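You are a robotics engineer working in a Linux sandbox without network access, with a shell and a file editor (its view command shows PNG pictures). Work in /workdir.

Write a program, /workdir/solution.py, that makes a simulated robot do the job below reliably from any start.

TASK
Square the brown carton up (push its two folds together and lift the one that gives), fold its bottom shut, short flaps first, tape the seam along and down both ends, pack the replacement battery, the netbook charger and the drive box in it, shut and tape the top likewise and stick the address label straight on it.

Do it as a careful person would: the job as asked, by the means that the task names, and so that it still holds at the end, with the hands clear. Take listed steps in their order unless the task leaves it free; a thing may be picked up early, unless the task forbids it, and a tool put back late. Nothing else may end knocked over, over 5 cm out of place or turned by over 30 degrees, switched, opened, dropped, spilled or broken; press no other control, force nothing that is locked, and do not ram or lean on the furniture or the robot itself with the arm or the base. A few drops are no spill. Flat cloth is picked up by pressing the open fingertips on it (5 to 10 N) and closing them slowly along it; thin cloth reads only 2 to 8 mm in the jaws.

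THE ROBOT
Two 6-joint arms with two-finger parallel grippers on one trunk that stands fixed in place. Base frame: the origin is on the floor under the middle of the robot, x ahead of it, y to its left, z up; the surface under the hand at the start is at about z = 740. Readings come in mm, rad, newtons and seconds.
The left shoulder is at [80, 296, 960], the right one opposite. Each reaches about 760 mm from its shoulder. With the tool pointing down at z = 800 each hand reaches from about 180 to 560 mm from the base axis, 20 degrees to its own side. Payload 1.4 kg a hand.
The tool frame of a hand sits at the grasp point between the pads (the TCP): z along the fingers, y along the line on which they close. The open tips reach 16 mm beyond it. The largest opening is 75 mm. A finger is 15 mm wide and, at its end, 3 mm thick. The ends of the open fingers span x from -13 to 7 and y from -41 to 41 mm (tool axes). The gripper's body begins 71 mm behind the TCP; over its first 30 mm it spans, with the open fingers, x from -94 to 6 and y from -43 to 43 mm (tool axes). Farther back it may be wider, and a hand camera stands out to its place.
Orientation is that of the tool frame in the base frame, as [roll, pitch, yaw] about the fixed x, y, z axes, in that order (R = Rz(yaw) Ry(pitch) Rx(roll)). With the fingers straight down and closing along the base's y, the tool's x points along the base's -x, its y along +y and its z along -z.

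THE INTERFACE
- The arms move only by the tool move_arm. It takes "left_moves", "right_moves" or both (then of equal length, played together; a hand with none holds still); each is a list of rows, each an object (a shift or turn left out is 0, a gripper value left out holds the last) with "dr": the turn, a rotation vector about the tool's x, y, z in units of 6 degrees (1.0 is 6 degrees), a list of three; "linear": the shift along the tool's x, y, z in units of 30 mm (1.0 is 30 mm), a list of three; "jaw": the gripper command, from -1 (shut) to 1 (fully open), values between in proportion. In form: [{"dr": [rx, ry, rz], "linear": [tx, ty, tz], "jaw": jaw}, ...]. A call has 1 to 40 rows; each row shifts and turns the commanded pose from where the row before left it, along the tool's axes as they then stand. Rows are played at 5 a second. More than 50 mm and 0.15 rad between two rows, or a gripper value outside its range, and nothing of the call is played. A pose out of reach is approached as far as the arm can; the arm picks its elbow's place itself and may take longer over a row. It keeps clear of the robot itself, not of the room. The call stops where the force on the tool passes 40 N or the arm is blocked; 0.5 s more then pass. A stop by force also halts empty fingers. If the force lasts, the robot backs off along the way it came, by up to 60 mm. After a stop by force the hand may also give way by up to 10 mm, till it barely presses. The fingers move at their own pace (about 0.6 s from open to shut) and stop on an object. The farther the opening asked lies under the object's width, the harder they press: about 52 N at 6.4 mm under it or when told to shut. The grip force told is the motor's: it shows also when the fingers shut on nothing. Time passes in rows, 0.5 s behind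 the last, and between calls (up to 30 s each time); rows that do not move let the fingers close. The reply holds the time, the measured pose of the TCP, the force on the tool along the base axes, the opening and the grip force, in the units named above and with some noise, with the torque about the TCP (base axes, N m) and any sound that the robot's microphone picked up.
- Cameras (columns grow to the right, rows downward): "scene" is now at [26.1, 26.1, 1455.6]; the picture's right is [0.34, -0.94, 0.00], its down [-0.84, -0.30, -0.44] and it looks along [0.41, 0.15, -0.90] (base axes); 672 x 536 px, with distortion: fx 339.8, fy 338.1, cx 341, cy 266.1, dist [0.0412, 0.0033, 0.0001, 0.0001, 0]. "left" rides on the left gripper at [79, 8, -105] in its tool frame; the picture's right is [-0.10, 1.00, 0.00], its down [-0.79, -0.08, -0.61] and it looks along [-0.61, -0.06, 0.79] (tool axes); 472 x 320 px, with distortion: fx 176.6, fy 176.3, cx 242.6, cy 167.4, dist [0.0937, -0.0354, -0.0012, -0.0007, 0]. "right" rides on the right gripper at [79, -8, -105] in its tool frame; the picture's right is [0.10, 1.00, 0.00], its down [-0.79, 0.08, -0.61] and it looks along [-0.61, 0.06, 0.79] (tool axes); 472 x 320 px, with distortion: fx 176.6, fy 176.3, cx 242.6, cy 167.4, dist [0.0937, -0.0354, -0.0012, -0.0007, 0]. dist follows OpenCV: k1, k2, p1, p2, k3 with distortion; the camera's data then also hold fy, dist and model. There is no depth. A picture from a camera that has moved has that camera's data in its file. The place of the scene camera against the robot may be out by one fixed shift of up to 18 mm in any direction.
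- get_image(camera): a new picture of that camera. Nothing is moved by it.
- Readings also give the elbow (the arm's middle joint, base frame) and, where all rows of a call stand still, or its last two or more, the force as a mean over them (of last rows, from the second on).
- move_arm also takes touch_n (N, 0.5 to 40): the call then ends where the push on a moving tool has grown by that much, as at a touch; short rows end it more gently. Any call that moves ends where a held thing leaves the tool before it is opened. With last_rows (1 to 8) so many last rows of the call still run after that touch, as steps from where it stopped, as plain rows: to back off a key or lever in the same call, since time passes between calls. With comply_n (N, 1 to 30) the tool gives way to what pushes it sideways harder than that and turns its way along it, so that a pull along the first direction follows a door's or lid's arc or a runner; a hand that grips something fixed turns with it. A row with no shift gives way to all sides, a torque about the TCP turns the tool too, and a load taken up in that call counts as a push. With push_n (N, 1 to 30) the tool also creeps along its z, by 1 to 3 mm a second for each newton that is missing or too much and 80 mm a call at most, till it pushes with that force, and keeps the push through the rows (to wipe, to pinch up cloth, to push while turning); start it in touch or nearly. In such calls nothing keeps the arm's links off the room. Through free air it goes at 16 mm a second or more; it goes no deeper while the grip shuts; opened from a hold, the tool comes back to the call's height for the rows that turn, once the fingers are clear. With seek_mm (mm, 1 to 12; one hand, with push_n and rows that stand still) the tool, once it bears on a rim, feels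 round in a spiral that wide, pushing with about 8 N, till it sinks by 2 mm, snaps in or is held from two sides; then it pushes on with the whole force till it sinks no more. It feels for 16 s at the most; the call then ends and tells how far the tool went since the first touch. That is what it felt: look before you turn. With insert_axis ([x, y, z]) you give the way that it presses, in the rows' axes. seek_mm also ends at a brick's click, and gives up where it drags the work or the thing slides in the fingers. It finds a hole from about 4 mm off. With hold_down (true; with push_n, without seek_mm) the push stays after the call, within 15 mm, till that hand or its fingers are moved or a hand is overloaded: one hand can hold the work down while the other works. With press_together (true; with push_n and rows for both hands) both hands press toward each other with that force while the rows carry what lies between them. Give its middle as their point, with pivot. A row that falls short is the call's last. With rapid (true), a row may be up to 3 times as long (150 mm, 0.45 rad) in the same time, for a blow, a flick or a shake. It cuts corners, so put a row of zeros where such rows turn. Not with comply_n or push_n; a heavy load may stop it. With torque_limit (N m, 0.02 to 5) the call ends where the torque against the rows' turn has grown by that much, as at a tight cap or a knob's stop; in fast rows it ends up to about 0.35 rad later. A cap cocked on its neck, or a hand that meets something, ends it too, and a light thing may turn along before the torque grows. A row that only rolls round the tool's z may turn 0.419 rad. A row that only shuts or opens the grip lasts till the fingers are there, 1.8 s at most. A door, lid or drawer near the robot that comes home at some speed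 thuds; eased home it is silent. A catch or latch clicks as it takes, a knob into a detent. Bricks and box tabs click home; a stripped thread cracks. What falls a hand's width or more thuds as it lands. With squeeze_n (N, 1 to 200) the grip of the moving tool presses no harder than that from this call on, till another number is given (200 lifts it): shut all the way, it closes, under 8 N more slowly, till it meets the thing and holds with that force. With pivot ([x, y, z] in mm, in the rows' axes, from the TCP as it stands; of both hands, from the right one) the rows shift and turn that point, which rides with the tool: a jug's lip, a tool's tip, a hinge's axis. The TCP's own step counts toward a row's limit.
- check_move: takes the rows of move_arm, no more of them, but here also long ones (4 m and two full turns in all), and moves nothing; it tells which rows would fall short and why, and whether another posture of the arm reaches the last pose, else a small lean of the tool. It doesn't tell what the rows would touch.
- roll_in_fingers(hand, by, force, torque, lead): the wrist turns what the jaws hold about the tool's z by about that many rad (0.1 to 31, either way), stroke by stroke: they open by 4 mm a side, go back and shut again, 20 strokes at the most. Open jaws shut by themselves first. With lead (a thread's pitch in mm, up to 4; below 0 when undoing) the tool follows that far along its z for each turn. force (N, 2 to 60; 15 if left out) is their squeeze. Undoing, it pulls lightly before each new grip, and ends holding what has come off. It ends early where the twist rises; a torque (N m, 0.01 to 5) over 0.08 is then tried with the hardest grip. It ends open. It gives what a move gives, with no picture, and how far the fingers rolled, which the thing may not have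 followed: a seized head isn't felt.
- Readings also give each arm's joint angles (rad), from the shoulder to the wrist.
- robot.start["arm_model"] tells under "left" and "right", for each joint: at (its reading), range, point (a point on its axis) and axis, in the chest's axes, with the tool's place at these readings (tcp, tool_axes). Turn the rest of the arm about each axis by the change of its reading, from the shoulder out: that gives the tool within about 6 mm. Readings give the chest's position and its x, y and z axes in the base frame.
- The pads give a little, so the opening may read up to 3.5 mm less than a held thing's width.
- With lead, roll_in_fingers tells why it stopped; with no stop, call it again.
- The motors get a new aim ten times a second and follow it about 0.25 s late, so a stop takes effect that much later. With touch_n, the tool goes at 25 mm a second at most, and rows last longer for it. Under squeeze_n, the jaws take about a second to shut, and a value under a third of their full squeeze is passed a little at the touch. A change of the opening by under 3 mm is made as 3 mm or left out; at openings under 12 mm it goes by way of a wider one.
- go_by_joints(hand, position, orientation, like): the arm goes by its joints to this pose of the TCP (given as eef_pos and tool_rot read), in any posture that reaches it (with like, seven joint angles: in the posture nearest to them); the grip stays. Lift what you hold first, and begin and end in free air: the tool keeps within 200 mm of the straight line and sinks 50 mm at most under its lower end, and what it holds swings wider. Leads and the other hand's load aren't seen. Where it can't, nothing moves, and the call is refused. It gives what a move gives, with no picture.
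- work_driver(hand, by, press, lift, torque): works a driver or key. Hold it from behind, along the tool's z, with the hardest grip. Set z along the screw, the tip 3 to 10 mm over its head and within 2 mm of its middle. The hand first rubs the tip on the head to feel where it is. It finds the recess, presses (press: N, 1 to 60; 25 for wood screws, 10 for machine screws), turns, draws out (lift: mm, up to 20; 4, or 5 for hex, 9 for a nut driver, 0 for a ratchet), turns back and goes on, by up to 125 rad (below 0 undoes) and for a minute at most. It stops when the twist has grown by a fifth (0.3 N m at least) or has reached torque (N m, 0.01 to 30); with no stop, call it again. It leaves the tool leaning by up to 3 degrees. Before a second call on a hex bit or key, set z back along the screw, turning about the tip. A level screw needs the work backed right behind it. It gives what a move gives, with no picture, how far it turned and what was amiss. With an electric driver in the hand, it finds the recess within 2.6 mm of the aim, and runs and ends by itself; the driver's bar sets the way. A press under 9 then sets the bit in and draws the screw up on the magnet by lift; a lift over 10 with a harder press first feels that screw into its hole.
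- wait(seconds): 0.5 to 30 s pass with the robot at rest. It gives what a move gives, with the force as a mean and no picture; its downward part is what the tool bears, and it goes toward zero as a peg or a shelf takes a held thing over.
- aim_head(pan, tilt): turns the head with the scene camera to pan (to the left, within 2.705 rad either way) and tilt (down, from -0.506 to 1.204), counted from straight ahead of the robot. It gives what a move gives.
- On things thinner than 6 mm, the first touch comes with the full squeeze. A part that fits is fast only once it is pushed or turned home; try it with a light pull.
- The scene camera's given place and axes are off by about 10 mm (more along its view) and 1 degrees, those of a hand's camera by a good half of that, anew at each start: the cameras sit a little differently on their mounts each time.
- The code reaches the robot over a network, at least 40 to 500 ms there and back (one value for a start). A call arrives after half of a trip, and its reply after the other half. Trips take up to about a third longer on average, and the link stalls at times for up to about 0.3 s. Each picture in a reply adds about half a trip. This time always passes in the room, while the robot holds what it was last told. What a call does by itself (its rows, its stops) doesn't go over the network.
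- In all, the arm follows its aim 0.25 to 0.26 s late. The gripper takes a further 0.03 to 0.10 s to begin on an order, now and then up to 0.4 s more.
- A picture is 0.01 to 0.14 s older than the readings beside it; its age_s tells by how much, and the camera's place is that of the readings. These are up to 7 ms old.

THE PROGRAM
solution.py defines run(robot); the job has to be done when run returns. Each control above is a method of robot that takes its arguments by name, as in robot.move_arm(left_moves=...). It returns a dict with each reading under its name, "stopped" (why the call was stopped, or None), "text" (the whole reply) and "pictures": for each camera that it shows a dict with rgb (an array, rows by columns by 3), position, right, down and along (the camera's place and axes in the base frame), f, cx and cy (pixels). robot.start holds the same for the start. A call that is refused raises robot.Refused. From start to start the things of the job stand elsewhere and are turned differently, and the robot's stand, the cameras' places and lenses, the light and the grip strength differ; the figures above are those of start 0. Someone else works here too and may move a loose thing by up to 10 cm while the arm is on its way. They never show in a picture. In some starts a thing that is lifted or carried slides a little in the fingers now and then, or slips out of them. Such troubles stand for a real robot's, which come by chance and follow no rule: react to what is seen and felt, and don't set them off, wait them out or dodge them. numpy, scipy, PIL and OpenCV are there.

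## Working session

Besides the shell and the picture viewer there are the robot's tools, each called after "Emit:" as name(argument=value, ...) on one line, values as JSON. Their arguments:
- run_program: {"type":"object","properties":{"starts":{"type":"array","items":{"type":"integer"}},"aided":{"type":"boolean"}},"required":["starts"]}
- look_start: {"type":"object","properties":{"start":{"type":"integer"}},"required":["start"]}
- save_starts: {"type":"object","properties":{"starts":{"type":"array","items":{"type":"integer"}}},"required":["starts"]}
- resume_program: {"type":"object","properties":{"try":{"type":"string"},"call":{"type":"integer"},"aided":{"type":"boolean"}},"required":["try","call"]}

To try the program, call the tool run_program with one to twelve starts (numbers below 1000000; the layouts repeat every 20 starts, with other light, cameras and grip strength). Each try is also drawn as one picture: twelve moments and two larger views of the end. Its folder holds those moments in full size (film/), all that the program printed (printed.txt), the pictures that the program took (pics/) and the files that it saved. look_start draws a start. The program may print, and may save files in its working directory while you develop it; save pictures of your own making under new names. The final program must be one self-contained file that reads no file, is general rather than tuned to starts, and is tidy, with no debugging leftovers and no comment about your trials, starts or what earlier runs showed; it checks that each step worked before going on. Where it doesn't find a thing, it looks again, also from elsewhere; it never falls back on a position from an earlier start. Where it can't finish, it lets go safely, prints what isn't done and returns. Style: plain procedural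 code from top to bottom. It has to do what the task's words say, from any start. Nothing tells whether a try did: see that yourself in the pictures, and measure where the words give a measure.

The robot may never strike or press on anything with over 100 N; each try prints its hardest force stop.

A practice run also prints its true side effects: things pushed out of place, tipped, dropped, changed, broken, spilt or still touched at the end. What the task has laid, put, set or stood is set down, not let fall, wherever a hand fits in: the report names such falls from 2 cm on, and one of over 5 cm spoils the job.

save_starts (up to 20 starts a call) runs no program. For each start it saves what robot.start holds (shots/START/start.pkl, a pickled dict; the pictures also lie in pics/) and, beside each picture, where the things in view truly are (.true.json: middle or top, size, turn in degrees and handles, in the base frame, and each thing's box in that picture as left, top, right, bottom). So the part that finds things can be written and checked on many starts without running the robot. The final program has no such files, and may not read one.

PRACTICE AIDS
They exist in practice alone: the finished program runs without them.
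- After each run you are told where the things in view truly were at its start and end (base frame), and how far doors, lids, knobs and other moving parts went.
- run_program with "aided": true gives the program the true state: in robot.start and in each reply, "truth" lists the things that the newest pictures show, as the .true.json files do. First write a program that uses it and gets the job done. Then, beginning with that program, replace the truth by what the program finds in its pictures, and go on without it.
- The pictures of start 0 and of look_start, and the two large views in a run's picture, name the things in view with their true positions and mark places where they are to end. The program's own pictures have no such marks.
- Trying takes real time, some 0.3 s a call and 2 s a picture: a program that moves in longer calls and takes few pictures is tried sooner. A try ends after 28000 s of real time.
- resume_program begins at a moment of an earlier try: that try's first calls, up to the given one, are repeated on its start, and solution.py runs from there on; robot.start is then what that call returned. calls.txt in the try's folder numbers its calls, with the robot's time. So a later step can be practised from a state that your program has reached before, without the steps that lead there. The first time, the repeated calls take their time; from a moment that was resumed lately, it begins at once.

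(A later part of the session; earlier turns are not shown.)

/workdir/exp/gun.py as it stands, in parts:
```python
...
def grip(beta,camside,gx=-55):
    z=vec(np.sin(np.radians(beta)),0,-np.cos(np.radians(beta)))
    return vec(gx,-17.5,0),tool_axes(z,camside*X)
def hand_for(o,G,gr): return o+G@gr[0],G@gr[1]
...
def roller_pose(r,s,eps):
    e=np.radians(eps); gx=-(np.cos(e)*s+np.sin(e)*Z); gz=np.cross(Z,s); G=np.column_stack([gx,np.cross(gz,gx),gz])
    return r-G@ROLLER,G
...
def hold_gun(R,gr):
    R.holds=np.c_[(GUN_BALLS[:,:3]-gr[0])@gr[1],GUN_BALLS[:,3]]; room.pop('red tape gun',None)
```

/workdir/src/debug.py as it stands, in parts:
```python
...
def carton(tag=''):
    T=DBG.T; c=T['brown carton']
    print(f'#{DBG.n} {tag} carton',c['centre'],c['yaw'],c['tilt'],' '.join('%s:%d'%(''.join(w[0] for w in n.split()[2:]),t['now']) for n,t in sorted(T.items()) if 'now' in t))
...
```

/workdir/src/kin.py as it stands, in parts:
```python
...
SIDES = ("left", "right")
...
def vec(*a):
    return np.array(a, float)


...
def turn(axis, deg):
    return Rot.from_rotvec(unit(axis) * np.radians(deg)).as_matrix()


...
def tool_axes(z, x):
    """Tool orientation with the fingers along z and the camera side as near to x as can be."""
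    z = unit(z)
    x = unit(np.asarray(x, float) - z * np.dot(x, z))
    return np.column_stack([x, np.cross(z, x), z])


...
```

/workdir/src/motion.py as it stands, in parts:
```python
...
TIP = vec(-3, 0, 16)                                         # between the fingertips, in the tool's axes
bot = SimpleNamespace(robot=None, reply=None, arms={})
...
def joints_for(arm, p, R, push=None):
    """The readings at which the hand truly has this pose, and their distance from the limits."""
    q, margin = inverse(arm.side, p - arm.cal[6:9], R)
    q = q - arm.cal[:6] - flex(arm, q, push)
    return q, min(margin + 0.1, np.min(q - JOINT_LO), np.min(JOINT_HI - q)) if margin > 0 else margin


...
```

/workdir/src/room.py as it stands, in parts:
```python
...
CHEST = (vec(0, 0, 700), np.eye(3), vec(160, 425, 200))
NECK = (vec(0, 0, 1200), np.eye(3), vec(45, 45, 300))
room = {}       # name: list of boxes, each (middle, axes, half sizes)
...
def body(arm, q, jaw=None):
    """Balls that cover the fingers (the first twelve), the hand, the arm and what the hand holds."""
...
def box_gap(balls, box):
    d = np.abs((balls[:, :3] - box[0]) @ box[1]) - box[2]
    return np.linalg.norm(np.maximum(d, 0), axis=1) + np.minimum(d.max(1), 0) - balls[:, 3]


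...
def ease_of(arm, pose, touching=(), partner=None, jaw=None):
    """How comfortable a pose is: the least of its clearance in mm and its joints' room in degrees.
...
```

View /workdir/tmp/m.png

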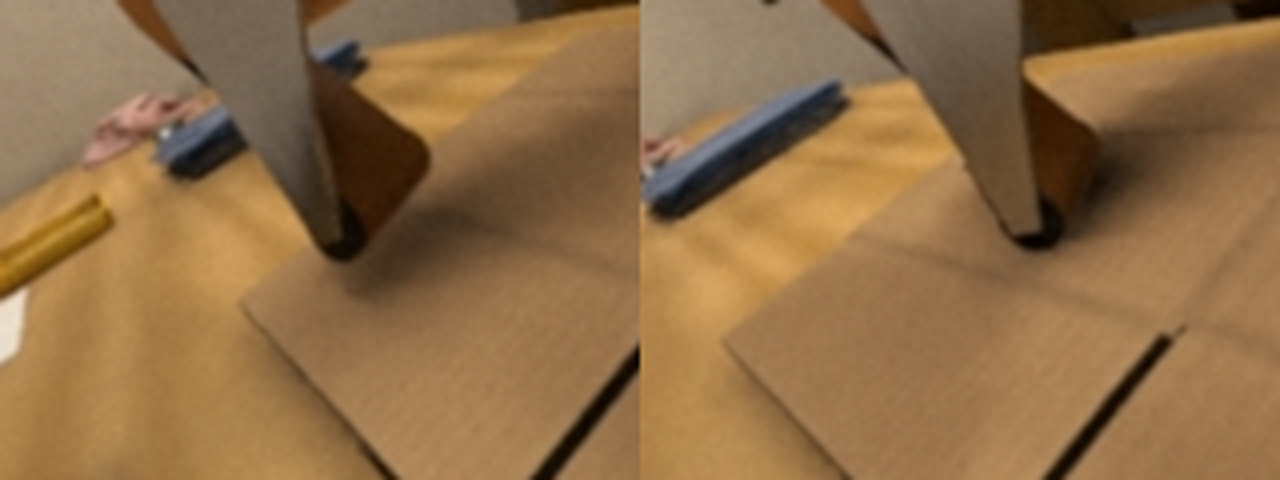

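```bash
cd /workdir
cat > off.py <<'EOF'
for f in ('kin','motion','room'): exec(open(f'/workdir/src/{f}.py').read())
np.set_printoptions(precision=1,suppress=True,linewidth=170)
bot.arms={s:SimpleNamespace(side=s,bias=np.zeros(6),drive=np.zeros(6),cal=np.zeros(15),load=None,holds=(),push=np.zeros(3),point=TIP,jaw=40.,q=vec(-0.95,0,1.25,1.2,np.pi/2,0)) for s in SIDES}
L,R=bot.arms['left'],bot.arms['right']
EOF
cat > scan3.py <<'EOF'
exec(open('off.py').read()); exec(open('exp/gun.py').read())
K1=[(-125,-45,85),(-125,12,80),(-30,12,75)]; K2=[(-30,12,75),(40,12,55),(125,12,38),(125,-50,35),(125,-50,58)]
def ev(xc,yc,phi,beta):
    gr=grip(beta,1); hold_gun(R,gr); R.jaw=22
    f=turn(Z,phi)@X; s=np.cross(Z,f); c=vec(xc,yc,0); out=[]
    for top in (905,835):
        B=[];m=99
        for K in (K1,K2):
            b=[]
            for k in K:
                q,mm=joints_for(R,*hand_for(*roller_pose(c+s*k[0]+Z*(top+k[1]),s,k[2]),gr)); b.append(body(R,q)); m=min(m,np.degrees(mm)*1.5,min(box_gap(b[-1],CHEST).min(),box_gap(b[-1],NECK).min()))
            B.append(np.vstack(b))
        if m<0: return [m]
        def best(cands,b): return max((ease_of(L,p,('table',),b,j),)+t for p,j,t in cands)
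        h1=[]
        for t in (20,30,40):
            for cs in (1,-1):
                T=tool_axes(-Z*np.cos(np.radians(t))-s*np.sin(np.radians(t)),s*cs); h1.append(((c+s*45+Z*top-T@TIP,T),50,(t,cs)))
        h2=[]
        for t in (30,45):
          for az in (-60,-30,0,30):
            d=turn(Z,az)@f
            for cs in (1,-1):
                T=tool_axes(-Z*np.cos(np.radians(t))-d*np.sin(np.radians(t)),np.cross(Z,d)*cs); h2.append(((c-s*40+f*55+Z*top-T@TIP,T),0,(t,az,cs)))
        out+=[m,best(h1,B[0])[0],best(h2,B[1])[0]]
    return out
for beta in (15,30):
  for phi in (30,45,60,75):
    print('beta',beta,'phi',phi)
    for xc in (340,390,440): print('   ',xc,' | '.join('%-24s'%' '.join('%3d'%v for v in ev(xc,yc,phi,beta)) for yc in (80,0,-80,-160)))
EOF
time python3 scan3.py
```

```text
beta 15 phi 30
    340 -48                      | -38                      | -40                      | -41                     
    390 -25                      |  -9                      |  -8                      |  -4                     
    440 -18                      |  11   5 -88   2   5 -79  |  21   5 -107  21   5 -98 |  30   6 -101  30   6 -101
beta 15 phi 45
    340 -66                      | -70                      | -72                      | -71                     
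    390 -35                      | -37                      | -38                      | -39                     
    440  -7                      |  -6                      |  -1                      |  10   7 -84   2   6 -84 
beta 15 phi 60
    340 -84                      | -57                      | -70                      | -33                     
    390 -54                      | -54                      | -51                      | -21                     
    440 -18                      | -16                      | -12                      |   0                     
beta 15 phi 75
    340 -64                      | -60                      | -48                      | -52                     
    390 -59                      | -40                      | -21                      | -26                     
    440 -14                      |  -7                      |  -3                      | -20                     
beta 30 phi 30
    340 -104                     | -44                      | -33                      | -34                     
    390 -92                      | -28                      |  -5                      |  -5                     
    440 -86                      | -22                      |  20   5 -107  13   5 -98 |  31   6 -101  13   5 -101
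beta 30 phi 45
    340 -68                      | -67                      | -73                      | -79                     
    390 -44                      | -38                      | -40                      | -40                     
    440 -22                      |  -6                      |  -4                      |  -6                     
beta 30 phi 60
    340 -86                      | -71                      | -65                      | -61                     
    390 -60                      | -67                      | -73                      | -29                     
    440 -26                      | -26                      | -23                      | -14                     
beta 30 phi 75
    340 -68                      | -70                      | -48                      | -52                     
    390 -72                      | -79                      | -45                      |  -6                     
    440 -31                      | -31                      |  -5                      |  -6                     
real	0m1.227s
user	0m1.115s
sys	0m0.130s
```

```bash
cd /workdir && ls -la . src exp && wc -l src/*.py exp/*.py
```

```text
.:
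total 120
drwxr-xr-x  9 agent agent  4096 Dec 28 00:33 .
drwxr-xr-x 22 root  root   4096 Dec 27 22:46 ..
-rw-r--r--  1 agent agent  3061 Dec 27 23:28 cal0.py
-rw-r--r--  1 agent agent  2184 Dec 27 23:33 cal1.py
-rw-r--r--  1 agent agent  2135 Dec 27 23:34 cal2.py
-rw-r--r--  1 agent agent  1394 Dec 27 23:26 dev.py
drwxr-xr-x  2 agent agent  4096 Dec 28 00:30 exp
-rwxr-xr-x  1 agent agent    35 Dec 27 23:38 last.sh
-rw-r--r--  1 agent agent  1685 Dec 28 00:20 lay.py
-rwxr-xr-x  1 agent agent    85 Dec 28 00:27 mk.sh
-rw-r--r--  1 agent agent   796 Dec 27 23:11 montage.py
-rw-r--r--  1 agent agent   368 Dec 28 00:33 off.py
drwxr-xr-x  2 agent agent  4096 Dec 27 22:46 pics
-rw-r--r--  1 agent agent  1739 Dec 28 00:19 rect.py
drwxr-xr-x 21 agent agent  4096 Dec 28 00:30 runs
-rw-r--r--  1 agent agent  1060 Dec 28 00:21 scan1.py
-rw-r--r--  1 agent agent   395 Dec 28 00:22 scan2.py
-rw-r--r--  1 agent agent  1537 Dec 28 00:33 scan3.py
drwxr-xr-x 22 agent agent  4096 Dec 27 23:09 shots
-rw-r--r--  1 agent agent 24487 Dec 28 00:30 solution.py
drwxr-xr-x  2 agent agent  4096 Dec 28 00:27 src
drwxr-xr-x  3 agent agent  4096 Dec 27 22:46 start0
drwxr-xr-x  2 agent agent  4096 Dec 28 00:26 tmp

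exp:
total 84
drwxr-xr-x 2 agent agent 4096 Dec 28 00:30 .
drwxr-xr-x 9 agent agent 4096 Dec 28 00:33 ..
-rw-r--r-- 1 agent agent 2234 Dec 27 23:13 e1.py
-rw-r--r-- 1 agent agent  767 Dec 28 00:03 e10.py
-rw-r--r-- 1 agent agent 2064 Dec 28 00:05 e11.py
-rw-r--r-- 1 agent agent 1984 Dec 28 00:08 e12.py
-rw-r--r-- 1 agent agent   53 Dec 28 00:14 e13.py
-rw-r--r-- 1 agent agent 1089 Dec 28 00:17 e14.py
-rw-r--r-- 1 agent agent 1141 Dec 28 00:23 e15.py
-rw-r--r-- 1 agent agent 1161 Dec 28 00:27 e16.py
-rw-r--r-- 1 agent agent 1105 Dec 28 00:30 e17.py
-rw-r--r-- 1 agent agent 1499 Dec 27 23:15 e2.py
-rw-r--r-- 1 agent agent 1280 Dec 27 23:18 e3.py
-rw-r--r-- 1 agent agent 1634 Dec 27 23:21 e4.py
-rw-r--r-- 1 agent agent 1013 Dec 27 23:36 e5.py
-rw-r--r-- 1 agent agent 1194 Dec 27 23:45 e6.py
-rw-r--r-- 1 agent agent  927 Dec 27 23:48 e7.py
-rw-r--r-- 1 agent agent 1655 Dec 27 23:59 e8.py
-rw-r--r-- 1 agent agent 1868 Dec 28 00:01 e9.py
-rw-r--r-- 1 agent agent 1608 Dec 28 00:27 gun.py
-rw-r--r-- 1 agent agent 2398 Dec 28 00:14 sq.py

src:
total 56
drwxr-xr-x 2 agent agent 4096 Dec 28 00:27 .
drwxr-xr-x 9 agent agent 4096 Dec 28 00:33 ..
-rw-r--r-- 1 agent agent  523 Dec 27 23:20 cam0.py
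-rw-r--r-- 1 agent agent 4560 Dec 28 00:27 debug.py
-rw-r--r-- 1 agent agent 4742 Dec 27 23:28 edge0.py
-rw-r--r-- 1 agent agent 2915 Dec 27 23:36 kin.py
-rw-r--r-- 1 agent agent 8450 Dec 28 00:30 motion.py
-rw-r--r-- 1 agent agent 4022 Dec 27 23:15 motion0.py
-rw-r--r-- 1 agent agent 5849 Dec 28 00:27 room.py
   10 src/cam0.py
   84 src/debug.py
   89 src/edge0.py
   96 src/kin.py
  199 src/motion.py
   81 src/motion0.py
  138 src/room.py
   50 exp/e1.py
   18 exp/e10.py
   40 exp/e11.py
   33 exp/e12.py
    3 exp/e13.py
   17 exp/e14.py
   21 exp/e15.py
   18 exp/e16.py
   16 exp/e17.py
   28 exp/e2.py
   24 exp/e3.py
   30 exp/e4.py
   16 exp/e5.py
   19 exp/e6.py
   17 exp/e7.py
   31 exp/e8.py
   36 exp/e9.py
   29 exp/gun.py
   45 exp/sq.py
 1188 total
```

```bash
cd /workdir && cat src/kin.py src/motion.py
```

```text
from types import SimpleNamespace

import numpy as np
import cv2
from scipy.spatial.transform import Rotation as Rot

X, Y, Z = np.eye(3)
SIDES = ("left", "right")
JOINT_LO = np.array([-2.583, -1.536, 0.035, -1.536, 0.035, -2.059])
JOINT_HI = np.array([3.019, 2.059, 3.054, 1.536, 3.107, 2.059])


def vec(*a):
    return np.array(a, float)


def unit(v):
    return np.asarray(v, float) / np.linalg.norm(v)


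def turn(axis, deg):
    return Rot.from_rotvec(unit(axis) * np.radians(deg)).as_matrix()


def rotvec(R):
    return Rot.from_matrix(R).as_rotvec()


def tool_axes(z, x):
    """Tool orientation with the fingers along z and the camera side as near to x as can be."""
    z = unit(z)
    x = unit(np.asarray(x, float) - z * np.dot(x, z))
    return np.column_stack([x, np.cross(z, x), z])


def _ry(a):
    c, s = np.cos(a), np.sin(a)
    return np.array([[c, 0, s], [0, 1, 0], [-s, 0, c]])


def _rz(a):
    c, s = np.cos(a), np.sin(a)
    return np.array([[c, -s, 0], [s, c, 0], [0, 0, 1]])


def _rx(a):
    c, s = np.cos(a), np.sin(a)
    return np.array([[1, 0, 0], [0, c, -s], [0, s, c]])


TOOL0 = np.array([[0., 0, 1], [0, 1, 0], [-1, 0, 0]])


def forward(side, q):
    """TCP pose, and a point and the axis of each of the six joints."""
    s = 1 if side == "left" else -1
    p, R = vec(60, 300 * s, 960), _rz(-s * q[0])
    pts, axes = [p], [-s * Z]
    for step, a in ((vec(20, 0, 0), q[1]), (vec(0, 0, 264), q[2] - np.pi / 2), (vec(245, 0, 60), q[3])):
        p = p + R @ step
        R = R @ _ry(a)
        pts.append(p)
        axes.append(R[:, 1])
    p = p + R @ vec(74, 0, 0)
    pts += [p, p]
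    axes.append(s * R[:, 2])
    R = R @ _rz(s * (q[4] - np.pi / 2))
    axes.append(-s * R[:, 0])
    R = R @ _rx(-s * q[5])
    return p + R @ vec(166.3, 0, -44), R @ TOOL0, np.array(pts), np.array(axes)


def wrap(a):
    return (a + np.pi) % (2 * np.pi) - np.pi


def inverse(side, p, R):
    """Joint angles for a TCP pose and their least distance from a limit in rad (negative: out of reach)."""
    s = 1 if side == "left" else -1
    w = p - R @ vec(44, 0, 166.3) - vec(60, 300 * s, 960)
    yaw = np.arctan2(w[1], w[0])
    H = _rz(-yaw) @ R @ TOOL0.T
    pitch = np.arctan2(-H[2, 0], H[0, 0])
    swing = np.arcsin(np.clip(H[1, 0], -1, 1))
    K = (_ry(pitch) @ _rz(swing)).T @ H
    roll = np.arctan2(K[2, 1], K[1, 1])
    r = np.hypot(w[0], w[1]) - 20 - 74 * np.cos(pitch)
    h = w[2] + 74 * np.sin(pitch)
    a, b, d = 264.0, np.hypot(245, 60), np.hypot(r, h)
    cos_elbow = (d * d - a * a - b * b) / (2 * a * b)
    bend = np.arccos(np.clip(cos_elbow, -1, 1))
    q2 = np.arctan2(r, h) - np.arctan2(b * np.sin(bend), a + b * np.cos(bend))
    q3 = bend + np.arctan2(60, 245)
    q = vec(-s * yaw, q2, q3, wrap(pitch - q2 - q3 + np.pi / 2), np.pi / 2 + s * swing, -s * roll)
    margin = min(np.min(q - JOINT_LO), np.min(JOINT_HI - q), (a + b - d) / 100)
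    return q, margin

# ---------------------------------------------------------------- moving the soft arms

STICTION = np.radians([0.35, 1.15, 0.95, 1.2, 0.95, 0.9])    # how far a joint's aim must lead it
LAG = vec(0, 0, 0, 1.1, 1.1, 1.1)                            # the wrist trails by this many rows
STIFFNESS = vec(80, 80, 80, 10, 10, 10)                      # N m / rad
FLEX = np.radians([0, 0.03, 0, 0.8, 0.8, 0.8])               # rad / N m, not seen by the readings

TIP = vec(-3, 0, 16)                                         # between the fingertips, in the tool's axes

bot = SimpleNamespace(robot=None, reply=None, arms={})


class Trouble(Exception):
    """A step of the job did not work."""


def call(name, **args):
    reply = getattr(bot.robot, name)(**args)
    take_readings(reply)
    return reply


def take_readings(reply):
    if "left_eef_pos" not in reply:
        return
    bot.reply = reply
    for arm in bot.arms.values():
        p = np.array(reply[arm.side + "_eef_pos"])
        R = Rot.from_euler("xyz", reply[arm.side + "_tool_rot"]).as_matrix()
        told = np.array(reply[arm.side + "_joint angles"])[[0, 1, 3, 4, 5, 6]]
        solved = inverse(arm.side, p, R)[0]
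        arm.q = (told + solved) / 2 if np.abs(told - solved).max() < 0.006 else told
        arm.width = reply[arm.side + "_gripper_width"]
        arm.force = np.array(reply[arm.side + "_ft_force"])


def connect(robot):
    bot.robot = robot
    bot.arms = {side: SimpleNamespace(side=side, bias=np.zeros(6), drive=np.zeros(6), cal=np.zeros(15),
                                      load=None, holds=(), push=np.zeros(3), point=TIP, jaw=75.0) for side in SIDES}
    take_readings(robot.start)
    for arm in bot.arms.values():
        arm.aim = forward(arm.side, arm.q)[:2]
        arm.goal = pose_of(arm)
    return bot.arms["left"], bot.arms["right"]


def joint_torques(arm, q, force, at):
    """Torques that a force at a tool point puts on the joints."""
    p, R, pts, axes = forward(arm.side, q)
    return (np.cross(p + R @ at - pts, force) * axes).sum(1) / 1000


def outer_torques(arm, q, push):
    """Torques on the joints from what the hand carries and from what it pushes on."""
    torques = joint_torques(arm, q, -push, arm.point) if push.any() else np.zeros(6)
    return torques + joint_torques(arm, q, -Z * arm.load[0], arm.load[1]) if arm.load else torques


def flex(arm, q, push=None):
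    own_weight = joint_torques(arm, q, -Z * 9.0, vec(-38, 0, -110))
    return FLEX * (own_weight + outer_torques(arm, q, arm.push if push is None else push))


def true_pose(side, q, cal):
    p, R = forward(side, q + cal[:6])[:2]
    return p + cal[6:9], R


def pose_of(arm):
    """Where the hand truly is."""
    return true_pose(arm.side, arm.q + flex(arm, arm.q), arm.cal)


def joints_for(arm, p, R, push=None):
    """The readings at which the hand truly has this pose, and their distance from the limits."""
    q, margin = inverse(arm.side, p - arm.cal[6:9], R)
    q = q - arm.cal[:6] - flex(arm, q, push)
    return q, min(margin + 0.1, np.min(q - JOINT_LO), np.min(JOINT_HI - q)) if margin > 0 else margin


def extra_aim(arm, q, push):
    """How far the aim must lie off the joints to bear the load and to push with a force."""
    return -outer_torques(arm, q, push) / STIFFNESS


def aims_for(arm, path, push):
    """Aim poses, one for each pose of the path, that make up for friction, lag and load."""
    pushes = [arm.push + (push - arm.push) * min(1, (i + 1) / min(4, len(path))) for i in range(len(path))]
    qs = np.array([joints_for(arm, p, R, force)[0] for (p, R), force in zip(path, pushes)])
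    drive, last, aims = arm.drive.copy(), arm.q, []
    speed = np.diff(np.vstack([qs[:1], qs, qs[-1:]]), axis=0)
    for i, q in enumerate(qs):
        moving = np.abs(q - last) > 0.0017
        drive = np.where(moving, np.clip(drive + np.sign(q - last), -1, 1), drive)
        drive = np.where(~moving & (np.abs(drive) < 1) & (drive != arm.drive), np.sign(drive - arm.drive), drive)
        last = np.where(moving, q, last)
        q = q + arm.bias + drive * STICTION + LAG * (speed[i] + speed[i + 1]) / 2 + extra_aim(arm, q, pushes[i])
        q = np.clip(q, JOINT_LO + 0.012, JOINT_HI - 0.012)
        q[2] = max(q[2], 0.36)
        aims.append((forward(arm.side, q)[:2], drive))
    return aims


def row_count(a, b):
    return int(max(1, np.ceil(np.linalg.norm(b[0] - a[0]) / 48), np.ceil(np.linalg.norm(rotvec(a[1].T @ b[1])) / 0.145)))


def blend(a, b, u):
    return a[0] + (b[0] - a[0]) * u, a[1] @ Rot.from_rotvec(rotvec(a[1].T @ b[1]) * u).as_matrix()


def row_between(a, b, jaw):
    return {"linear": (a[1].T @ (b[0] - a[0]) / 30).tolist(),
            "dr": (np.degrees(rotvec(a[1].T @ b[1])) / 6).tolist(), "jaw": float(np.clip(jaw / 37.5 - 1, -1, 1))}


def follow(*moves, learn=True, rest=1, **options):
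    """Move hands along paths of true poses, a pose a row. Each move is (arm, path) or (arm, path, push)."""
    n = max(len(m[1]) for m in moves) + rest
    arms = [m[0] for m in moves]
    before = [arm.q for arm in arms]
    plans = []
    for arm, path, *push in moves:
        push = np.array(push[0], float) if push else arm.push
        plans.append(aims_for(arm, list(path) + [path[-1]] * (n - len(path)), push))
        arm.goal, arm.push = path[-1], push
    steps = [[(arm.aim, arm.drive) for arm in arms]]
    for i in range(n):
        last = steps[-1]
        parts = max(row_count(a[0], plan[i][0]) for a, plan in zip(last, plans))
        for k in range(1, parts + 1):
            steps.append([(blend(a[0], plan[i][0], k / parts), plan[i][1]) for a, plan in zip(last, plans)])
    stopped = None
    for first in range(0, len(steps) - 1, 40):
        part = steps[first:first + 41]
        rows = {arm.side + "_moves": [row_between(a[k][0], b[k][0], arm.jaw) for a, b in zip(part, part[1:])]
                for k, arm in enumerate(arms)}
        reply = call("move_arm", **rows, **options)
        for k, arm in enumerate(arms):
            arm.aim, arm.drive = part[-1][k]
        stopped = reply["stopped"] or next((reply[key] for key in reply if "out of reach" in key), None)
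        if stopped:
            for arm in arms:
                arm.aim, arm.drive = forward(arm.side, arm.q)[:2], np.zeros(6)
                arm.goal, arm.bias, arm.push = pose_of(arm), np.zeros(6), np.zeros(3)
            return stopped
    if learn:
        for arm, q0 in zip(arms, before):
            lead = inverse(arm.side, *arm.aim)[0] - arm.q - extra_aim(arm, arm.q, arm.push)
            slid = (arm.q - q0) * arm.drive > 0.002
            arm.bias = np.where(slid, lead - arm.drive * STICTION, np.clip(arm.bias, lead - STICTION, lead + STICTION))
            arm.bias = np.where(~slid & ((joints_for(arm, *arm.goal)[0] - arm.q) * arm.drive > 0.002),
                                lead - arm.drive * STICTION, arm.bias)
    return None


def eased(n):
    u = np.arange(1, n + 1) / n
    return u * u * (3 - 2 * u) * 0.6 + u * 0.4


def line(a, b, step=20.0):
    """Poses from a to b, about step mm (or step / 300 rad) apart."""
    size = max(np.linalg.norm(b[0] - a[0]), 300 * np.linalg.norm(rotvec(a[1].T @ b[1])))
    return [blend(a, b, u) for u in eased(int(np.ceil(size / step)) + 1)]


def swing(arm, a, b, step=0.07):
    """Poses from a to b with the joints turning evenly."""
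    qa, qb = (inverse(arm.side, p - arm.cal[6:9], R)[0] for p, R in (a, b))
    size = max(np.abs(qb - qa).max(), np.linalg.norm(b[0] - a[0]) / 350)
    poses = [forward(arm.side, qa + (qb - qa) * u)[:2] for u in eased(int(np.ceil(size / step)) + 1)]
    return [(p + arm.cal[6:9], R) for p, R in poses]


def miss(arm):
    p, R = pose_of(arm)
    return np.linalg.norm(p - arm.goal[0]) + 60 * np.linalg.norm(rotvec(R.T @ arm.goal[1]))


def settle(*arms, within=2.0):
    """Correct free hands until they are at their goals."""
    for _ in range(4):
        off = [arm for arm in arms if miss(arm) > within]
        if not off:
            break
        follow(*[(arm, [arm.goal]) for arm in off], rest=2)


def go(arm, p, R=None, step=20.0, push=None, **options):
    path = line(arm.goal, (np.array(p, float), arm.goal[1] if R is None else R), step)
    return follow((arm, path) if push is None else (arm, path, push), **options)


def set_jaw(arm, width, **options):
    arm.jaw = width
    return call("move_arm", **{arm.side + "_moves": [row_between(arm.aim, arm.aim, width)] * 2}, **options)
```

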